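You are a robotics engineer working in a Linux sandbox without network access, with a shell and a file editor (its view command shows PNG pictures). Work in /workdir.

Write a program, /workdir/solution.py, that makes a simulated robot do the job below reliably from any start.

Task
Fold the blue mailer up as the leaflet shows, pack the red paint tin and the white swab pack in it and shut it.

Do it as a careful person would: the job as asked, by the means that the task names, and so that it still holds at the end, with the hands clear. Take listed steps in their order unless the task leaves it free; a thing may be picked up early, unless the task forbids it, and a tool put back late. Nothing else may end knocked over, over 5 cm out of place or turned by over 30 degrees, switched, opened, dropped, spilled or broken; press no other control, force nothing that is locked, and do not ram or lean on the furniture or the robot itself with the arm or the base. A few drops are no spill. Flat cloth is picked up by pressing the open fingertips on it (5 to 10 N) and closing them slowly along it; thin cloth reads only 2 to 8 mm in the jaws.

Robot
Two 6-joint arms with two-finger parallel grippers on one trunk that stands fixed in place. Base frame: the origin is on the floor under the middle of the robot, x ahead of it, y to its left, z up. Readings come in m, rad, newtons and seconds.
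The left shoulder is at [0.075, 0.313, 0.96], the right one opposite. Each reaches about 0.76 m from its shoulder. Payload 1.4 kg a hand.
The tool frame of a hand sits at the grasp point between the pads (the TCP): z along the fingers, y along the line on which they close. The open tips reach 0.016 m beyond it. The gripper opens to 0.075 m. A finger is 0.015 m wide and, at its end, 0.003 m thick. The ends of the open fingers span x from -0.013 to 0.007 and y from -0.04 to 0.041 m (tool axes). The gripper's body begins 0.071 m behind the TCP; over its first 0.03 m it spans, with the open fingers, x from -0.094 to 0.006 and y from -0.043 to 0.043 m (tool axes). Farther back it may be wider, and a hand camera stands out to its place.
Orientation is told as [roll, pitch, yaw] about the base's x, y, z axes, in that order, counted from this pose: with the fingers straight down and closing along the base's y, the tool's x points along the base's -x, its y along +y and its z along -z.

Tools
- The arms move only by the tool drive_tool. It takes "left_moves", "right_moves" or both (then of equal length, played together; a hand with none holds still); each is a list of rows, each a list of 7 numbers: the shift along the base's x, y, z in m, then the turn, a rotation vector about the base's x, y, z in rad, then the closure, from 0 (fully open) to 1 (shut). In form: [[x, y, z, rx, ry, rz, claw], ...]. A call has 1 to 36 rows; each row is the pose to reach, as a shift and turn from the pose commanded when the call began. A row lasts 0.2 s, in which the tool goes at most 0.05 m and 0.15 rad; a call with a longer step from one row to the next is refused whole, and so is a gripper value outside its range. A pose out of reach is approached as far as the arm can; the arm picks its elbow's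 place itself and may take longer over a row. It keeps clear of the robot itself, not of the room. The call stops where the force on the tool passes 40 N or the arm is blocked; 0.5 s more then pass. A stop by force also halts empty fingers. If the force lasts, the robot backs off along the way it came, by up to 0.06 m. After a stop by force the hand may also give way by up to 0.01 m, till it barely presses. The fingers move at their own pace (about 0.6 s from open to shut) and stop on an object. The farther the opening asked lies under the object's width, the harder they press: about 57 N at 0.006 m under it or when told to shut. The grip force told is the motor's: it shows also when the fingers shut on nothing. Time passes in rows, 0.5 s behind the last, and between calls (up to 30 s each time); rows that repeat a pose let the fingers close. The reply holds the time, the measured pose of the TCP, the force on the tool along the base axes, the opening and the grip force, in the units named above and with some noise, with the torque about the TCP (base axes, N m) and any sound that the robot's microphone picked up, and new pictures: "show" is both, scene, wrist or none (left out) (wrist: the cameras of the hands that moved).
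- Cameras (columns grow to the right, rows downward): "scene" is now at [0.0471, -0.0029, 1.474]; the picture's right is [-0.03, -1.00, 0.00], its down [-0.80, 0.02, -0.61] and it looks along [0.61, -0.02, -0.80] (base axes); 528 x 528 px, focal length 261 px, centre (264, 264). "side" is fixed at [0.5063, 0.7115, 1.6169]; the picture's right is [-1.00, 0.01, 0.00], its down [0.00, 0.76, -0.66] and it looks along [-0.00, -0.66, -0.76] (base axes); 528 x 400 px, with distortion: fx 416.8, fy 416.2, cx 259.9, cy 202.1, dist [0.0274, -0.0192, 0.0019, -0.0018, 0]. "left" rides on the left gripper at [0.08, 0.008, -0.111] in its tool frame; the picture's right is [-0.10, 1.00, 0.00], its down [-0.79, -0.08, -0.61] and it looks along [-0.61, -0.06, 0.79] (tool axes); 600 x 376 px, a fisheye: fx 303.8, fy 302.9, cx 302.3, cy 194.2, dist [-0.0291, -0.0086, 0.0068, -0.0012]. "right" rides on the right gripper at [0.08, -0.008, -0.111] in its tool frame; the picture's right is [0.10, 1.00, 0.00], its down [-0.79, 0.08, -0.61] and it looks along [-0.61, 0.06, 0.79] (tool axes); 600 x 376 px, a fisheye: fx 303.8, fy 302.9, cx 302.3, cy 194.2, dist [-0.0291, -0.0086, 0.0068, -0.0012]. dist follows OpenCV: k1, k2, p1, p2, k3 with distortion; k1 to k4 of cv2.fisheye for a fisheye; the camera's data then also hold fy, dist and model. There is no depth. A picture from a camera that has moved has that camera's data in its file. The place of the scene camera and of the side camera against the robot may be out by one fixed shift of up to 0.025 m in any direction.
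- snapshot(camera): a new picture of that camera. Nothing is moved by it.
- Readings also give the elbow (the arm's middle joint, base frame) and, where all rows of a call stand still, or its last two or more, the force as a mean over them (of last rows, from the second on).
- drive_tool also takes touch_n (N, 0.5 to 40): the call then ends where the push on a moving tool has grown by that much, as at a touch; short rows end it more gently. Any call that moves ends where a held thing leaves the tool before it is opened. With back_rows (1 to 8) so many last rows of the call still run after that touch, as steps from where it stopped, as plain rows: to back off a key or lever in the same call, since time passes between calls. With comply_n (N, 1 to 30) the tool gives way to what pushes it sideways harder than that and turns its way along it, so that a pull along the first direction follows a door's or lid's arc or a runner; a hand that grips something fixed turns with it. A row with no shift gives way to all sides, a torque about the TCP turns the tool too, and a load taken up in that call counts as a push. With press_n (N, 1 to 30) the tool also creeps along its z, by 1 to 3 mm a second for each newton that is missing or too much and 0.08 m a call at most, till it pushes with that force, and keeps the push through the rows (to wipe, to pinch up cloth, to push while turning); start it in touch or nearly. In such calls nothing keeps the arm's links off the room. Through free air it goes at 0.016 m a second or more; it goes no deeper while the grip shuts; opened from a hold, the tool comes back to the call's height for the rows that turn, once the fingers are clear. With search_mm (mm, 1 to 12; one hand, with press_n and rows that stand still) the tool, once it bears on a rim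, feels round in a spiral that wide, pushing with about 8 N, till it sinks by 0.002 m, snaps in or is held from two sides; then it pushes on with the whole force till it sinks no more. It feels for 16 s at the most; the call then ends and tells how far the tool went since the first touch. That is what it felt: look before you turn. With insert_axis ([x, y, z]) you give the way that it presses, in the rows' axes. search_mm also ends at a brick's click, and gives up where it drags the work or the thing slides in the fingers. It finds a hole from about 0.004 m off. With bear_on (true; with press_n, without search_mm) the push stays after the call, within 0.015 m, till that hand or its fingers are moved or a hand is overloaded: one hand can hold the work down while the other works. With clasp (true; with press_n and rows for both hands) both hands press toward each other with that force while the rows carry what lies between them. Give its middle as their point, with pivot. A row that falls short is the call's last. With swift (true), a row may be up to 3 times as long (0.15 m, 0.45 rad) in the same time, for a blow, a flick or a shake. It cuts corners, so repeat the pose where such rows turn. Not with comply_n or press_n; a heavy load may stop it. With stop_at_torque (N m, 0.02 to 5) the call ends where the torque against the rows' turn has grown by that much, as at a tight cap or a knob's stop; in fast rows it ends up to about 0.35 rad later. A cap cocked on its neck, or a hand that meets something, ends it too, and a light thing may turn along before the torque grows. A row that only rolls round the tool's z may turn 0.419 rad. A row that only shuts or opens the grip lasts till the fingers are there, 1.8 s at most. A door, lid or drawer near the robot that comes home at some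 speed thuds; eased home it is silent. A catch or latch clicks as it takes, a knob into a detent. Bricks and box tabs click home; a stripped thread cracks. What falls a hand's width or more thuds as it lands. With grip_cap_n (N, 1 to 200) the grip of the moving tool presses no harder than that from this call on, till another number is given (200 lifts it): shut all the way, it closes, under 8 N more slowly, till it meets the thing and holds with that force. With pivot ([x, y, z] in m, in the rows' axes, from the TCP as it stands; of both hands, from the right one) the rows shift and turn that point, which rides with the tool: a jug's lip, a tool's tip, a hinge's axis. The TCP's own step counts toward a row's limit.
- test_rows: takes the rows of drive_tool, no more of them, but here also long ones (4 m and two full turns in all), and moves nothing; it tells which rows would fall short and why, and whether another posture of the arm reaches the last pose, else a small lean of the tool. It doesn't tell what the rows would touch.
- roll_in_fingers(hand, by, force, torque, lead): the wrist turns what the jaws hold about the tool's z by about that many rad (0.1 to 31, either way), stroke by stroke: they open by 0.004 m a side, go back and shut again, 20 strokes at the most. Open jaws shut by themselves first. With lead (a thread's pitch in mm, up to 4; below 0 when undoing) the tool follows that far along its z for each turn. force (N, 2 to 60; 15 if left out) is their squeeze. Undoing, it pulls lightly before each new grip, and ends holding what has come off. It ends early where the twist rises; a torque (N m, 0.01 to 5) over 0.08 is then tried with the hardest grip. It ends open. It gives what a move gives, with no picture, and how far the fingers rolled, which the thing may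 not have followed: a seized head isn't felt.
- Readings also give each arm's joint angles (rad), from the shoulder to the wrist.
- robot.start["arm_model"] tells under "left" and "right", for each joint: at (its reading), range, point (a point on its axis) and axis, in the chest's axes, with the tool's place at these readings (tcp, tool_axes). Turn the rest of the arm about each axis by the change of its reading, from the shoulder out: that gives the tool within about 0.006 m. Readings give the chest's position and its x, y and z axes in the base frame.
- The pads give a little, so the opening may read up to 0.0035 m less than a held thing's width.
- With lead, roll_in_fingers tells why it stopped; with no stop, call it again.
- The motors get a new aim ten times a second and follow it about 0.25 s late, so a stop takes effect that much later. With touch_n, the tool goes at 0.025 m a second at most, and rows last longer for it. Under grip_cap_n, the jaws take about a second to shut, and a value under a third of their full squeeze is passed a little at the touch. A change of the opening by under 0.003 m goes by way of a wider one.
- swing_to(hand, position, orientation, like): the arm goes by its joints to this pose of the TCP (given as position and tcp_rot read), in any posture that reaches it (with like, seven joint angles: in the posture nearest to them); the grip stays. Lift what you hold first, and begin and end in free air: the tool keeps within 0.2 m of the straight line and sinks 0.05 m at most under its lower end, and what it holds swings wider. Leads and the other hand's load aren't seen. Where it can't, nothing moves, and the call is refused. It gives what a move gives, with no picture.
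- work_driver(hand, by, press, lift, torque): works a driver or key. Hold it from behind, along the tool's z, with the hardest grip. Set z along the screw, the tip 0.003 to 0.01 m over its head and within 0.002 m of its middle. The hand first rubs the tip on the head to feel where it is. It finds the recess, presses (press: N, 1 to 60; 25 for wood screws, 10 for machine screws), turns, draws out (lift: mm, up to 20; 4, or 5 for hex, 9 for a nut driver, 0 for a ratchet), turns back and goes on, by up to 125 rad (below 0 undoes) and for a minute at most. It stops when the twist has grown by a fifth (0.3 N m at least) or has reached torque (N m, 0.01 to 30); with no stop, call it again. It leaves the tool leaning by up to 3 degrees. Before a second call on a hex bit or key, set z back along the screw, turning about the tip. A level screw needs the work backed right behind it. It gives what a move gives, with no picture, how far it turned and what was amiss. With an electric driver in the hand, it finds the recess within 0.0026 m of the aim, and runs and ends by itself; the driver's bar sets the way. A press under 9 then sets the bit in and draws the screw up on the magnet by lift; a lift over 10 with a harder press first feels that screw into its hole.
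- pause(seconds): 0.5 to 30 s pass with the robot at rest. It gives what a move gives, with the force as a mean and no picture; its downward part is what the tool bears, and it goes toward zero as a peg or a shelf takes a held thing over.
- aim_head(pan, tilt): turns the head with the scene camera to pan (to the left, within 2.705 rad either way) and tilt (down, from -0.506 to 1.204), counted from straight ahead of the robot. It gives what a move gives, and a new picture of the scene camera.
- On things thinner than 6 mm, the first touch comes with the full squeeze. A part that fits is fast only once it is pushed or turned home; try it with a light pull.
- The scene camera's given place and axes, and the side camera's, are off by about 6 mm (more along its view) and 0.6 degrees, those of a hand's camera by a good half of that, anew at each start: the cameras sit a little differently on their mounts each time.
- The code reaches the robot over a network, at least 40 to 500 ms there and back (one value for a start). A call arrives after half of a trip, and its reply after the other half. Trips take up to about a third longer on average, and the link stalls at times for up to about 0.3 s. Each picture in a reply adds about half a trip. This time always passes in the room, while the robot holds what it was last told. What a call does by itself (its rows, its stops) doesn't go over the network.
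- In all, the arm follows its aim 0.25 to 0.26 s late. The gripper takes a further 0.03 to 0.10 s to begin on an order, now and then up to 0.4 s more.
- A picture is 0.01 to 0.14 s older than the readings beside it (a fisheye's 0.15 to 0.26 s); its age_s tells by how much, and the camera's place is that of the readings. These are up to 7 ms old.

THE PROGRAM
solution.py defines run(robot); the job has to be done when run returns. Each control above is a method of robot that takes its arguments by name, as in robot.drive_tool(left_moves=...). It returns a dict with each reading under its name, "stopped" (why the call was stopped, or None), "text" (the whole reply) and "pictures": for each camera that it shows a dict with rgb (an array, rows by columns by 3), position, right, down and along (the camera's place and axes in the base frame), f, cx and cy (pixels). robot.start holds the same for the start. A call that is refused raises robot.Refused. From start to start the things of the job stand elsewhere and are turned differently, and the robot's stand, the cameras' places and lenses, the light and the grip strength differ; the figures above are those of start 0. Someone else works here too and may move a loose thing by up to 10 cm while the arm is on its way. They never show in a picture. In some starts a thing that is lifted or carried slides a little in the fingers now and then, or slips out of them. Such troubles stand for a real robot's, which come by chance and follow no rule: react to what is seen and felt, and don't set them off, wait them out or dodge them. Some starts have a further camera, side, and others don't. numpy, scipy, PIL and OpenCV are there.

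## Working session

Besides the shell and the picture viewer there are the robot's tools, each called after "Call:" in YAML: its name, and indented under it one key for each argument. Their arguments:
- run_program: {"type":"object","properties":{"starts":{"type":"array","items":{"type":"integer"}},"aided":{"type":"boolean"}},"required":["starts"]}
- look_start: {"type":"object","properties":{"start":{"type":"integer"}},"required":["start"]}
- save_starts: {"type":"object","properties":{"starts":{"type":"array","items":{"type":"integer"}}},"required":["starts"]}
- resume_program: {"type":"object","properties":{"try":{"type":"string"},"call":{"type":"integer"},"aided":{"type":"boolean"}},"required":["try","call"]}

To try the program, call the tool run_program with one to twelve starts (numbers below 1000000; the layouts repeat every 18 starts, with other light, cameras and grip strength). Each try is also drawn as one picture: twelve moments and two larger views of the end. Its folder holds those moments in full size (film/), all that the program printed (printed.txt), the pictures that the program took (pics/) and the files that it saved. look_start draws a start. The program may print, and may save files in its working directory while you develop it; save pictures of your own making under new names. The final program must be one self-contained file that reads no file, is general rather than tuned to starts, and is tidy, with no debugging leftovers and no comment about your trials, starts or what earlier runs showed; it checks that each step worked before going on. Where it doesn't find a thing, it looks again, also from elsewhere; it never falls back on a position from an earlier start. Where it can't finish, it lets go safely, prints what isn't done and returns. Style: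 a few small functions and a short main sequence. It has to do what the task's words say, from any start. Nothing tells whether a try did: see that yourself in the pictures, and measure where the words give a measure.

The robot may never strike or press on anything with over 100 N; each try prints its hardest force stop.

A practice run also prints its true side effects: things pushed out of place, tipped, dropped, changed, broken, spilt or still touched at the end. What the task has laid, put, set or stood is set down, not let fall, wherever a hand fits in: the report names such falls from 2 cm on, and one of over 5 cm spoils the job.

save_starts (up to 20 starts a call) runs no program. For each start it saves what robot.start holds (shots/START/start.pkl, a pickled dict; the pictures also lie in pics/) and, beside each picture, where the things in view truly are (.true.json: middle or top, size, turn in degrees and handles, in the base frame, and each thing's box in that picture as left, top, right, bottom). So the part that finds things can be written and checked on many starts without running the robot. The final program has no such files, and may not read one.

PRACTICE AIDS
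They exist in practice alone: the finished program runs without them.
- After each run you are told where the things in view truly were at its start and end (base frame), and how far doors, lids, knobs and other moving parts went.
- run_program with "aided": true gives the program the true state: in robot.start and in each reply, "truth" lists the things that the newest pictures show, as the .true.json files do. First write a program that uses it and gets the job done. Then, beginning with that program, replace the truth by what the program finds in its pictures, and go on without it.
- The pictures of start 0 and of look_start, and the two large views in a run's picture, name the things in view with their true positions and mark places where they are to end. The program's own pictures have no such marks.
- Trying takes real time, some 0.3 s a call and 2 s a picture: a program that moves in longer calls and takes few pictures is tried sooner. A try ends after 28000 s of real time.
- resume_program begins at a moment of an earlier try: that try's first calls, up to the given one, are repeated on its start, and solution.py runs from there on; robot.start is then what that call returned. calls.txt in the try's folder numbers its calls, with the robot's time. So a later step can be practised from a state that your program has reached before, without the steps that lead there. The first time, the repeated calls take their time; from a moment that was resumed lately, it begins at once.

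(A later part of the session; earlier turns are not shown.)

View /workdir/pics/a.png

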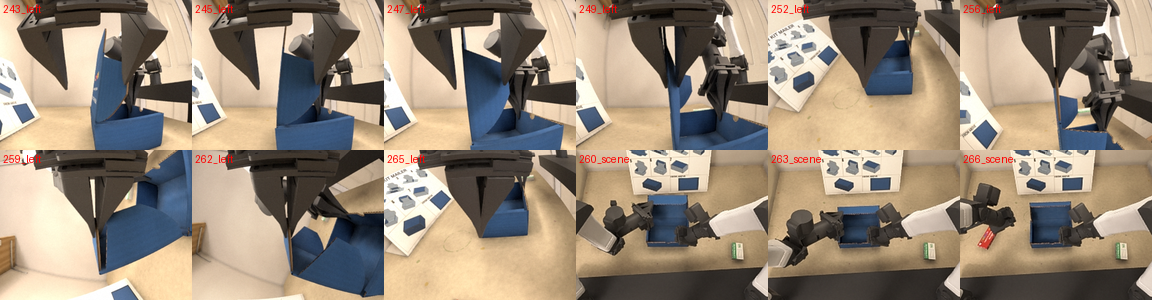

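```bash
cd /workdir; cat dev/core.py
```

```text
import re

import cv2
import numpy as np
from scipy.ndimage import map_coordinates
from scipy.spatial.transform import Rotation

HANDS = ('left', 'right')
SIDE = {'left': -1, 'right': 1}
DOWN = np.diag([-1.0, 1.0, -1.0])
UP = np.array([0.0, 0.0, 1.0])
TIP = (0, 0, 16)
OPEN = 75.0
APEX_X, APEX_Y = 5.0, 2.0


class Trouble(Exception):
    """A step of the job could not be done."""


# ---------------------------------------------------------------- geometry

def cross(a, b):
    a, b = np.asarray(a, float), np.asarray(b, float)
    return a[..., [1, 2, 0]] * b[..., [2, 0, 1]] - a[..., [2, 0, 1]] * b[..., [1, 2, 0]]


def turn(degrees):
    """Rotation matrix of a rotation vector given in degrees."""
    return cv2.Rodrigues(np.radians(np.array(degrees, float)))[0]


def turn_of(matrix):
    return np.degrees(Rotation.from_matrix(matrix).as_rotvec())


def tool(yaw=0, pitch=0, tilt=0):
    """Hand orientation in the mailer's frame. At zero the fingers point down and close along u,
    with the camera in front. pitch swings the fingertips toward +v, tilt toward +u."""
    return turn([0, -tilt, 0]) @ turn([pitch, 0, 0]) @ turn([0, 0, 90 + yaw]) @ DOWN


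class Way:
    """A point of a path: the point `at` of the tool goes to `place` and presses there with `force`."""

    def __init__(self, place, hand, gap=0, force=(0, 0, 0), at=TIP):
        self.place, self.force, self.at = (np.array(vector, float) for vector in (place, force, at))
        self.hand, self.gap = hand, gap

    def but(self, **changes):
        return Way(**{**vars(self), **changes})

    def moved(self, *shift, **changes):
        return self.but(place=self.place + shift, **changes)


# ---------------------------------------------------------------- arms

class Arm:
    """Kinematics of one arm, with a model of its soft, sticky and slightly bent joints."""
    JOINTS = [0, 1, 3, 4, 5, 6]
    STIFFNESS = np.radians([65, 65, 65, 15, 10, 10])        # N m per degree
    FRICTION = np.array([0.22, 0.68, 0.5, 0.45, 0.5, 0.42])  # degrees of lag
    FLEX = np.array([0.08, 0.09, 0.04, 0.3, 0.2, 0.2])      # degrees per N m, not in the readings

    def __init__(self, name, start):
        model, chest = start['arm_model'][name], np.array(start['chest position']) * 1000
        self.name = name
        self.zero = np.degrees(model['at'])[self.JOINTS]
        self.range = np.degrees(model['range'])[self.JOINTS]
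        self.points = np.array(model['point'])[self.JOINTS] * 1000 + chest
        self.axes = np.array(model['axis'])[self.JOINTS]
        self.axes /= np.linalg.norm(self.axes, axis=1)[:, None]
        self.tcp = np.array(model['tcp']) * 1000 + chest
        self.frame = Rotation.from_matrix(np.array(model['tool_axes']).T).as_matrix()
        self.offset = np.zeros(6)
        self.gap = min(OPEN, start[name + '_width'] * 1000)
        self.read(start)
        self.relax()

    def read(self, reply):
        self.reading = np.degrees(reply[self.name + '_joint angles'])[self.JOINTS]
        self.read_pose = (np.array(reply[self.name + '_position']) * 1000,
                          Rotation.from_euler('xyz', reply[self.name + '_tcp_rot']).as_matrix() @ DOWN)
        self.width = reply[self.name + '_width'] * 1000

    def relax(self):
        """The robot has set its aim to where the hand stands."""
        self.aim, self.goal = self.read_pose, self.reading
        self.slack, self.force, self.at = np.zeros(6), np.zeros(3), np.array(TIP, float)

    def forward(self, q):
        rot, shift, points, axes = np.eye(3), np.zeros(3), [], []
        for axis, point, angle in zip(self.axes, self.points, q - self.zero):
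            points.append(rot @ point + shift)
            axes.append(rot @ axis)
            step = turn(axis * angle)
            shift, rot = shift + rot @ (point - step @ point), rot @ step
        return rot @ self.tcp + shift, rot @ self.frame, np.array(points), np.array(axes)

    def inverse(self, place, hand, q):
        """True joint angles for a pose of the TCP, and by how much it is missed.
        The elbow stays bent, because the stretched arm shakes. At a joint's limit the place counts most."""
        low, high = (self.range + [3, -3]).T + self.offset
        low[2] = 45
        free = np.ones(6, bool)
        for _ in range(40):
            p, rot, points, axes = self.forward(q)
            lever = 200 if free.all() else 40
            miss = np.r_[place - p, lever * np.radians(turn_of(hand @ rot.T))]
            jac = np.vstack([cross(axes, p - points).T, lever * axes.T]) * free
            step = np.degrees(np.linalg.solve(jac.T @ jac + 10 * np.eye(6), jac.T @ miss))
            if np.abs(step).max() < 0.003:
                break
            blocked = ((q <= low) & (step < 0)) | ((q >= high) & (step > 0))
            free &= ~blocked
            if not blocked.any():
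                q = np.clip(q + step * min(1, 20 / np.abs(step).max()), low, high)
        return q, np.linalg.norm(miss)

    def torques(self, q, force, at):
        """Joint torques that the arm's weight brings and that a force at the tool needs."""
        p, rot, points, axes = self.forward(q)
        weight = np.zeros(6)
        for mass, centre, n in ((1.0, points[1:3].mean(0), 2), (1.0, points[2:4].mean(0), 3), (0.35, points[3], 3),
                                (0.35, points[4:].mean(0), 4), (0.8, p + rot @ [-30, 0, -90], 6)):
            weight[:n] -= 9.81 * mass * cross(axes[:n], centre - points[:n])[:, 2]
        return weight / 1000, cross(axes, p + rot @ at - points) @ force / 1000

    def bent(self, q):
        """True joint angles, but for the fixed offsets."""
        weight, push = self.torques(q, self.force, self.at)
        return q + self.FLEX * (weight - push)

    def pose(self, q=None):
        """True pose of the TCP."""
        return self.forward(self.bent(self.reading if q is None else q) + self.offset)[:2]

    def step(self, place, hand, force, at):
        """Next aim that brings the tool's point `at` truly to `place`, pressing with `force`."""
        q, miss = self.inverse(place - hand @ at, hand, self.bent(self.goal) + self.offset)
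        weight, push = self.torques(q, force, at)
        goal = q - self.offset - self.FLEX * (weight - push)
        self.slack = np.clip(self.slack + (goal - self.goal) / 0.15, -1, 1)
        self.goal, self.force, self.at = goal, force, at
        aim = goal + push / self.STIFFNESS + self.FRICTION * self.slack
        return self.forward(np.clip(aim, self.range[:, 0] + 0.5, self.range[:, 1] - 0.5))[:2], miss


# ---------------------------------------------------------------- the mailer

def panels():
    """name: (parent, outward direction, distance of the crease, outline), as the blank lies flat."""
    def both(half):
        return half + [(-u, v) for u, v in half[::-1]]

    table = {
        'base': (None, None, 0, both([(98, -59), (98, 59)])),
        'front': ('base', (0, -1), 59, both([(95, -59), (95, -123), (10.5, -123), (7.5, -115.5), (0.1, -112.5)])),
        'back': ('base', (0, 1), 59, both([(95, 59), (95, 124)])),
        'lid': ('back', (0, 1), 124, both([(87, 124), (87, 239)])),
        'tuck': ('lid', (0, 1), 239, both([(82, 239), (82, 280), (77, 291), (66, 296)]))}
    ear = [(95, 62.5), (145, 62.5), (148, 65.5), (148, 108), (124, 119.5), (95, 120.5)]
    wing = [(87, 125), (105, 131.5), (118, 143), (130, 158), (142, 177), (142, 215), (87, 231)]
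    for hand, s in SIDE.items():
        for name, parent, crease, outline in (
                ('front ear', 'front', 95, [(u, -v) for u, v in ear]),
                ('back ear', 'back', 95, ear),
                ('wing', 'lid', 87, wing),
                ('outer', 'base', 98, [(98, -60), (163.3, -60), (163.3, 60), (98, 60)]),
                ('top', hand + ' outer', 163.3, [(163.3, -56.5), (170, -56.5), (170, 56.5), (163.3, 56.5)]),
                ('inner', hand + ' top', 170, [(170, -56.5), (233, -53.5), (233, 53.5), (170, 56.5)])):
            table[f'{hand} {name}'] = (parent, (s, 0), crease, [(s * u, v) for u, v in outline])
    return table


def outline_points(outline, spacing=5):
    """Points along an outline, the outward normal at each, and which of them are corners."""
    corners = np.array(outline, float)
    sense = np.sign(cv2.contourArea(corners.astype(np.float32), True))
    points, normals, is_corner = [], [], []
    for a, b in zip(corners, np.roll(corners, -1, 0)):
        length = np.linalg.norm(b - a)
        count = max(1, round(length / spacing))
        for k in range(count):
            points.append([*(a + (b - a) * k / count), 0])
            normals.append([sense * (b - a)[1] / length, -sense * (b - a)[0] / length, 0])
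            is_corner.append(k == 0)
    return np.array(points), np.array(normals), np.array(is_corner)


PANELS = panels()
CREASES = [*list(PANELS)[1:], 'base']
OUTLINES = [outline_points(panel[3]) for panel in PANELS.values()]
CORNER = np.concatenate([outline[2] for outline in OUTLINES])
CUTS = np.cumsum([len(outline[0]) for outline in OUTLINES])[:-1]


def panel_frames(angles):
    """For each panel, the rotation and shift from the flat blank to the folded mailer.
    The angle of the base tells how far the whole is tipped back on the foot of its back wall."""
    tipped, foot = turn([-angles.get('base', 0), 0, 0]), np.array([0, 59, 0])
    frames = {'base': (tipped, 1.5 * UP + foot - tipped @ foot)}
    for name in CREASES[:-1]:
        parent, (du, dv), crease, _ = PANELS[name]
        angle = angles.get(name, 0)
        rot, shift = frames[parent]
        fold, pivot = turn([dv * angle, -du * angle, 0]), crease * np.array([du, dv, 0])
        frames[name] = rot @ fold, shift + rot @ (pivot - fold @ pivot)
    return frames


# ---------------------------------------------------------------- pictures

class Picture:
    """A camera picture, sorted into the mailer's blue, bright background and the rest."""

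    def __init__(self, name, data, arm=None):
        self.name, self.data, self.arm = name, data, arm
        self.place = np.array(data['position']) * 1000
        self.axes = np.array([data['right'], data['down'], data['along']], float)
        rgb = data['rgb'].astype(np.float32)
        self.chroma = np.maximum(rgb[..., 2] - rgb[..., 0], -30)
        tint, light = (rgb[..., 2] - rgb[..., 0]) / (rgb.sum(2) + 30), rgb.sum(2)
        self.clear = np.ones(light.shape, np.uint8)
        self.dark = (tint < 0.06) & (light < 0.55 * np.percentile(light, 85))
        if arm:
            self.joints, self.width = arm.bent(arm.reading), arm.width
            self.read_pose, self.model_pose = arm.read_pose, arm.forward(arm.reading)[:2]
            self.hide_fingers()
        self.blue = ((tint > 0.09) * self.clear).astype(np.float32)
        self.ground = ((tint < 0.01) * (light > 0.4 * np.percentile(light, 80)) * self.clear).astype(np.float32)
        self.vote = (self.blue - self.ground)[::2, ::2]

    def hide_fingers(self):
        place, hand = self.read_pose
        sections = ((16, -9, 3), (-12, -30, 9), (-37, -55, 20), (-55, -94, 28), (-80, -94, 28))
        parts = [[(x, s * (self.width / 2 + y), z) for z, back, thick in sections for x in (6, back)
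                  for y in (0, thick)] for s in (-1, 1)]
        parts.append([(x, y, z) for x in (10, -94) for y in np.linspace(-58, 58, 7) for z in (-66, -105)])
        for part in parts:
            pixels = self.project(np.array(part) @ hand.T + place, self.place, self.axes)
            cv2.fillConvexPoly(self.clear, cv2.convexHull(pixels.astype(np.int32)), 0)
        self.clear = cv2.erode(self.clear, np.ones((21, 21), np.uint8))

    def fingertips(self, errors):
        """Pixels of the two fingertips, given the errors of the camera's mount."""
        place, hand = self.read_pose
        tips = np.array([(APEX_X, s * (self.width / 2 + APEX_Y), 16) for s in (-1, 1)]) @ hand.T + place
        return self.project(tips, self.place + hand @ errors[3:6], self.axes @ turn(hand @ errors[:3]).T)

    def find_fingertips(self):
        """Pixels at which the two dark fingers end."""
        solid = cv2.morphologyEx(self.dark.astype(np.uint8), cv2.MORPH_OPEN, np.ones((3, 3), np.uint8))
        found = []
        for column, row in self.fingertips(np.zeros(6)).astype(int):
            labels = cv2.connectedComponents(solid[row - 35:row + 45, column - 40:column + 40])[1]
            rows, columns = np.nonzero(labels == np.bincount(labels[-1], minlength=2)[1:].argmax() + 1)
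            top = rows <= rows.min() + 2 if len(rows) else []
            found.append((columns[top].mean() + column - 40, rows.min() + row - 35) if len(rows) else (np.nan,) * 2)
        return np.array(found)

    def camera(self, errors):
        """True place and axes of the camera, given the errors of its mount and of its arm's joints."""
        if not self.arm:
            return self.place + errors[3:6], self.axes @ turn(errors[:3]).T
        (p0, r0), (p1, r1) = self.model_pose, self.arm.forward(self.joints + errors[6:12])[:2]
        place, hand = self.read_pose
        swing = r1 @ r0.T
        return (place + p1 - p0 + swing @ (self.place - place + hand @ errors[3:6]),
                self.axes @ (swing @ turn(hand @ errors[:3])).T)

    def project(self, points, place, axes):
        data = self.data
        x, y, z = np.moveaxis((points - place) @ axes.T, -1, 0)
        if data.get('model') == 'fisheye':
            radius = np.hypot(x, y) + 1e-9
            angle = np.arctan2(radius, z)
            scale = angle * np.polyval([*data['dist'][::-1], 1], np.minimum(angle, 1.3) ** 2) / radius
        else:
            scale = 1 / np.maximum(z, 1)
        return np.stack([data['cx'] + data['f'] * x * scale, data['cy'] + data.get('fy', data['f']) * y * scale], -1)

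    def cover(self, pixels, scale=1.0):
        """Mask of the mailer's panels, whose outline points lie at these pixels."""
        mask = np.zeros(np.ceil(np.array(self.blue.shape) * scale).astype(int), np.uint8)
        for outline in np.split(np.clip(pixels * scale * 8, -3e4, 3e4).astype(np.int32), CUTS):
            cv2.fillPoly(mask, [outline], 1, shift=3)
        return mask

    def find_edges(self, pixels, normals, reach):
        """Along each normal, the distance to where blue gives way to background, and whether it does."""
        span = np.arange(-reach.max() - 4, reach.max() + 4, 0.5)
        where = pixels[:, None] + span[:, None] * normals[:, None]
        chroma, blue, ground = (map_coordinates(layer, [where[..., 1], where[..., 0]], order=1)
                                for layer in (self.chroma, self.blue, self.ground))
        fall = (chroma[:, 6:-10] - chroma[:, 10:-6]) * (blue[:, 3:-13] > 0.5)
        fall *= (np.maximum(ground[:, 13:-3], ground[:, 16:]) > 0.5) * (np.abs(span[8:-8]) <= reach[:, None])
        best = (fall / (1 + (span[8:-8] / reach[:, None]) ** 2)).argmax(1)
        return span[8:-8][best], fall.max(1) > 5


class Belief:
    """Kalman estimate of the arms' and cameras' errors, the mailer's pose and its crease angles."""
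    CAMERA = {'left': np.arange(12), 'right': np.arange(12, 24), 'scene': np.arange(24, 30)}
    SHAKE, TRUNK, POSE = np.arange(30, 36), np.arange(36, 42), np.arange(42, 46)
    BLEED = {'left': 46, 'right': 47, 'scene': 48}
    ANGLES = np.arange(49, 49 + len(CREASES))

    def __init__(self):
        hand = [0.3] * 3 + [3, 3, 5] + [2, 1, 1, 3, 2, 2.5]
        scene, trunk = [0.7] * 3 + [14] * 3, [0.5, 0.7, 3, 4, 4, 4]
        spread = hand * 2 + scene + [0] * 6 + trunk + [0, 0, 20, 0] + [0.15, 0.15, 0.3] + [0.05] * len(CREASES)
        self.mean, self.cov = np.zeros(len(spread)), np.diag(np.square(spread))
        self.mean[self.POSE] = 400, 0, 740, -90
        self.mean[list(self.BLEED.values())] = 0.1, 0.1, 1.2
        self.mean[self.TRUNK[1]] = 0.7
        self.random = np.random.default_rng(0)

    def angles(self, x=None):
        return dict(zip(CREASES, (self.mean if x is None else x)[self.ANGLES]))

    def from_room(self, place, axes, x):
        """A pose in the room, in the frame that the arms stand in."""
        swing, chest = turn(x[self.TRUNK[:3]]), 960 * UP
        return swing @ (place - chest) + chest + x[self.TRUNK[3:]], swing @ axes

    def frame(self, x=None):
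        """Origin and axes of the mailer: u to its right, v toward its lid, w up."""
        x = self.mean if x is None else x
        return self.from_room(x[self.POSE[:3]], turn(x[self.POSE[3]] * UP), x)

    def reset(self, index, value, spread):
        self.cov[index, :] = self.cov[:, index] = 0
        self.mean[index], self.cov[index, index] = value, np.square(spread)

    def expect(self, crease, angle, spread):
        self.reset(self.ANGLES[CREASES.index(crease)], angle, spread)

    def loosen(self, shift, yaw):
        index = self.POSE[[0, 1, 3]]
        self.cov[index, index] += np.square([shift, shift, yaw])

    def camera(self, picture, x=None):
        x = self.mean if x is None else x
        errors = x[self.CAMERA[picture.name]]
        if picture.arm:
            return picture.camera(errors + np.r_[np.zeros(6), x[self.SHAKE]])
        place, axes = picture.camera(errors)
        place, axes = self.from_room(place, axes.T, x)
        return place, axes.T

    def pixels(self, picture, x, outward=0):
        """Where the outlines of the panels' visible faces lie in a picture."""
        place, axes = self.camera(picture, x)
        origin, frame = self.frame(x)
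        eye, points = (place - origin) @ frame, []
        for (rot, shift), (flat, normals, _) in zip(panel_frames(self.angles(x)).values(), OUTLINES):
            face = 1.5 * np.clip((eye - shift) @ rot[:, 2] / 1.5, -1, 1)
            points.append((flat + outward * normals + face * UP) @ rot.T + shift)
        return picture.project(np.concatenate(points) @ frame.T + origin, place, axes)

    def overlap(self, picture, x):
        return float(picture.vote[picture.cover(self.pixels(picture, x), 0.5) > 0].sum())

    def search(self, pictures, root, rounds=7, count=70):
        """Rough fit: the state, in units of its spread, at which the panels best cover the blue."""
        centre, width, best = np.zeros(len(root)), 1.0, (-np.inf, None)
        for _ in range(rounds):
            tries = centre + width * self.random.standard_normal((count, len(root)))
            tries[0] = centre
            scores = np.array([sum(self.overlap(p, self.mean + root @ z) for p in pictures) for z in tries])
            order = np.argsort(-scores)
            best = max(best, (scores[order[0]], tries[order[0]]), key=lambda pair: pair[0])
            centre, width = (tries[order[:5]].mean(0) + best[1]) / 2, width * 0.65
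        return best[1]

    def edge_terms(self, picture, x, root, reach):
        """Misfit of the mailer's outline in a picture (pixels) and its derivative by the state."""
        pixels = self.pixels(picture, x)
        along = np.concatenate([np.roll(p, -1, 0) - p for p in np.split(pixels, CUTS)])
        normals = along[:, ::-1] * [1, -1] / (np.linalg.norm(along, axis=1)[:, None] + 1e-9)
        normals *= np.where(((self.pixels(picture, x, 1) - pixels) * normals).sum(1) < 0, -1, 1)[:, None]
        free = 1 - picture.cover(pixels).astype(np.float32)
        use = ~CORNER & (np.linalg.norm(along, axis=1) > 0.5)
        for distance in (2.5, 5):
            use &= map_coordinates(free, (pixels + distance * normals).T[::-1], order=0) > 0
        jac = np.zeros((use.sum(), len(x)))
        if not use.any():
            return np.zeros(0), jac
        for i in np.r_[self.CAMERA[picture.name], self.SHAKE, self.TRUNK, self.POSE, self.ANGLES]:
            moved = self.pixels(picture, x + 0.01 * np.eye(len(x))[i])
            jac[:, i] = ((moved - pixels) * normals)[use].sum(1) / 0.01
        jac[:, self.BLEED[picture.name]] = -1
        jac, pixels = jac @ root, pixels - x[self.BLEED[picture.name]] * normals
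        reach = np.minimum(reach, 3 + 3 * np.linalg.norm(jac, axis=1))
        misfit, found = picture.find_edges(pixels[use], normals[use], reach)
        return misfit[found], jac[found]

    def fit_mount(self, pictures):
        """Place a hand's camera by where it sees that hand's own open fingertips."""
        picture, index = pictures[0], self.CAMERA[pictures[0].name][:6]
        seen = np.nanmedian([p.find_fingertips() for p in pictures], axis=0)
        expected, jac = picture.fingertips(self.mean[index]), np.zeros((4, len(self.mean)))
        for i, change in zip(index, np.eye(6)):
            jac[:, i] = (picture.fingertips(self.mean[index] + 0.1 * change) - expected).ravel() / 0.1
        misfit, spread = (seen - expected).ravel(), jac @ self.cov @ jac.T + 2 * np.eye(4)
        if misfit @ np.linalg.solve(spread, misfit) < 30:
            gain = self.cov @ jac.T @ np.linalg.inv(spread)
            self.mean, self.cov = self.mean + gain @ misfit, self.cov - gain @ jac @ self.cov

    def update(self, pictures, rough=False):
        """Fit the state to pictures. Returns how many outline points of each agree with it."""
        self.reset(self.SHAKE, 0, 0.15)
        values, vectors = np.linalg.eigh(self.cov)
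        root = vectors * np.sqrt(np.maximum(values, 0))
        z = self.search(pictures, root) if rough else np.zeros(len(root))
        for reach in (18, 12, 8, 5, 3, 3):
            terms = [self.edge_terms(picture, self.mean + root @ z, root, reach) for picture in pictures]
            misfit, jac = (np.concatenate(part) for part in zip(*terms))
            step = np.zeros(len(z))
            for _ in range(5):
                weight = 0.3 / (1 + ((misfit - jac @ step) / max(0.8, reach / 5)) ** 2) / max(1, reach / 5) ** 2
                normal = jac.T @ (jac * weight[:, None]) + np.eye(len(z))
                step = np.linalg.solve(normal, jac.T @ (weight * misfit) - z)
            z = z + step
        self.mean, self.cov = self.mean + root @ z, root @ np.linalg.solve(normal, root.T)
        return [int((np.abs(misfit) < 1.5).sum()) for misfit, _ in terms]


# ---------------------------------------------------------------- the robot

class Worker:
    """Moves both hands in the mailer's frame and keeps the belief up to date."""

    def __init__(self, robot):
        self.robot = robot
        self.arms = {name: Arm(name, robot.start) for name in HANDS}
        self.belief = Belief()

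    def tip(self, name, at=TIP):
        """Where a point of a hand truly is, in the mailer's frame."""
        (place, hand), (origin, frame) = self.arms[name].pose(), self.belief.frame()
        return (place + hand @ at - origin) @ frame

    def here(self, name, at=None):
        """The last path point of a hand."""
        arm, (origin, frame) = self.arms[name], self.belief.frame()
        place, hand = arm.pose(arm.goal)
        at = arm.at if at is None else np.array(at, float)
        return Way((place + hand @ at - origin) @ frame, frame.T @ hand, arm.gap, arm.force @ frame, at)

    def leg(self, ends, speed):
        """Aims, row by row, for the hands to go straight to these path points together."""
        origin, frame = self.belief.frame()
        starts = {name: self.here(name, end.at) for name, end in ends.items()}
        swings = {name: turn_of(end.hand @ starts[name].hand.T) for name, end in ends.items()}
        count = int(np.ceil(max(max(np.linalg.norm(end.place - starts[name].place) / speed,
                                    np.linalg.norm(swings[name]) / min(6.5, speed * 0.6),
                                    np.linalg.norm(end.force - starts[name].force) / 2.5, 0.1)
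                                for name, end in ends.items())))
        rows = []
        for share in np.arange(1, count + 1) / count:
            row = {}
            for name, end in ends.items():
                arm, start = self.arms[name], starts[name]
                place = start.place + share * (end.place - start.place)
                force = start.force + share * (end.force - start.force)
                aim, miss = arm.step(origin + frame @ place, frame @ turn(share * swings[name]) @ start.hand,
                                     frame @ force, start.at)
                self.note_miss(name, miss)
                arm.gap = start.gap + share * (end.gap - start.gap)
                row[name] = (*aim, arm.gap)
            rows.append(row)
        return rows

    def note_miss(self, name, miss):
        pass

    def move(self, speed=30, hold=0, **paths):
        """Drive the hands along paths, point by point together; speed is in mm a row."""
        options = {key: paths.pop(key) for key in list(paths) if key not in HANDS}
        rows = []
        for i in range(max(map(len, paths.values()))):
            rows += self.leg({name: path[i] for name, path in paths.items() if i < len(path)},
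                             speed[min(i, len(speed) - 1)] if np.ndim(speed) else speed)
        last, fine = {name: (*self.arms[name].aim, self.arms[name].gap) for name in paths}, []
        for row in rows + [{}] * hold:
            row = {**last, **row}
            swings = {name: turn_of(row[name][1] @ last[name][1].T) for name in row}
            count = int(1 + max(max(np.linalg.norm(row[name][0] - last[name][0]) / 48,
                                    np.linalg.norm(swings[name]) / 8.4) for name in row))
            for share in np.arange(1, count + 1) / count:
                fine.append({name: (last[name][0] + share * (row[name][0] - last[name][0]),
                                    turn(share * swings[name]) @ last[name][1], row[name][2]) for name in row})
            last = row
        for i in range(0, len(fine), 36):
            self.send(fine[i:i + 36], options)

    def send(self, rows, options):
        """One call of the robot. Card that gives way between the fingers ends it early: then go on."""
        stay = {name: (*arm.aim, arm.gap) for name, arm in self.arms.items()}
        for _ in range(4):
            moves = {}
            for name in rows[0]:
                place, hand = self.arms[name].aim
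                moves[name + '_moves'] = [[*map(float, (row[name][0] - place) / 1000),
                                           *map(float, np.radians(turn_of(row[name][1] @ hand.T))),
                                           float(np.clip(1 - row[name][2] / OPEN, 0, 1))] for row in rows]
            reply = self.reply = self.robot.drive_tool(**moves, **options)
            for name, arm in self.arms.items():
                arm.read(reply)
                arm.aim = arm.read_pose if reply['stopped'] else rows[-1].get(name, stay[name])[:2]
            done = re.search(r'row (\d+).*left the tool', reply['stopped'] or '')
            if not done:
                break
            rows = [{**stay, **row} for row in rows[max(0, int(done[1]) - 2):]]
        if reply['stopped']:
            for arm in self.arms.values():
                arm.relax()
        if reply['stopped'] or 'out of reach' in reply['text']:
            raise Trouble('a hand was stopped')

    def settle(self):
        """With both hands in free air, take out what is left between the aims and the hands."""
        for arm in self.arms.values():
            (p0, r0), (p1, r1) = arm.forward(arm.goal)[:2], arm.forward(arm.reading)[:2]
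            if np.linalg.norm(p1 - p0) > 3.5:
                arm.aim, arm.goal = (arm.aim[0] + p1 - p0, r1 @ r0.T @ arm.aim[1]), arm.reading

    def picture(self, name):
        return Picture(name, self.robot.snapshot(camera=name)['pictures'][name], self.arms.get(name))

    def look(self, *cameras, rough=False):
        """Fit the belief to new pictures; returns how many outline points agree in each."""
        self.pictures = [self.picture(name) for name in cameras]
        support = [self.belief.update([picture], rough)[0] for picture in self.pictures]
        self.recalibrate()
        return support

    def recalibrate(self):
        for name, arm in self.arms.items():
            arm.offset = self.belief.mean[Belief.CAMERA[name][6:]]


def find_blank(worker):
    """First guess at the flat blank's pose from the scene camera, then a fit to its outline."""
    belief, picture = worker.belief, worker.picture('scene')
    count, labels, stats, _ = cv2.connectedComponentsWithStats(picture.blue.astype(np.uint8))
    if count < 2:
        return False
    rows, columns = np.nonzero(labels == 1 + stats[1:, cv2.CC_STAT_AREA].argmax())
    data = picture.data
    rays = np.c_[(columns - data['cx']) / data['f'], (rows - data['cy']) / data['f'], np.ones(len(rows))] @ picture.axes
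    depths = (belief.mean[belief.POSE[2]] - picture.place[2]) / np.minimum(rays[:, 2], -0.1)
    middle = np.average(picture.place + depths[:, None] * rays, axis=0, weights=depths ** 3)
    guesses = []
    for yaw in range(-180, 180, 6):
        x = belief.mean.copy()
        x[belief.POSE[[0, 1, 3]]] = *(middle - turn(yaw * UP) @ [0, 55, 0])[:2], yaw
        guesses.append((belief.overlap(picture, x), *x[belief.POSE[[0, 1, 3]]]))
    belief.reset(belief.POSE[[0, 1, 3]], max(guesses)[1:], [30, 30, 6])
    return belief.update([picture], rough=True)[0] > 120
```

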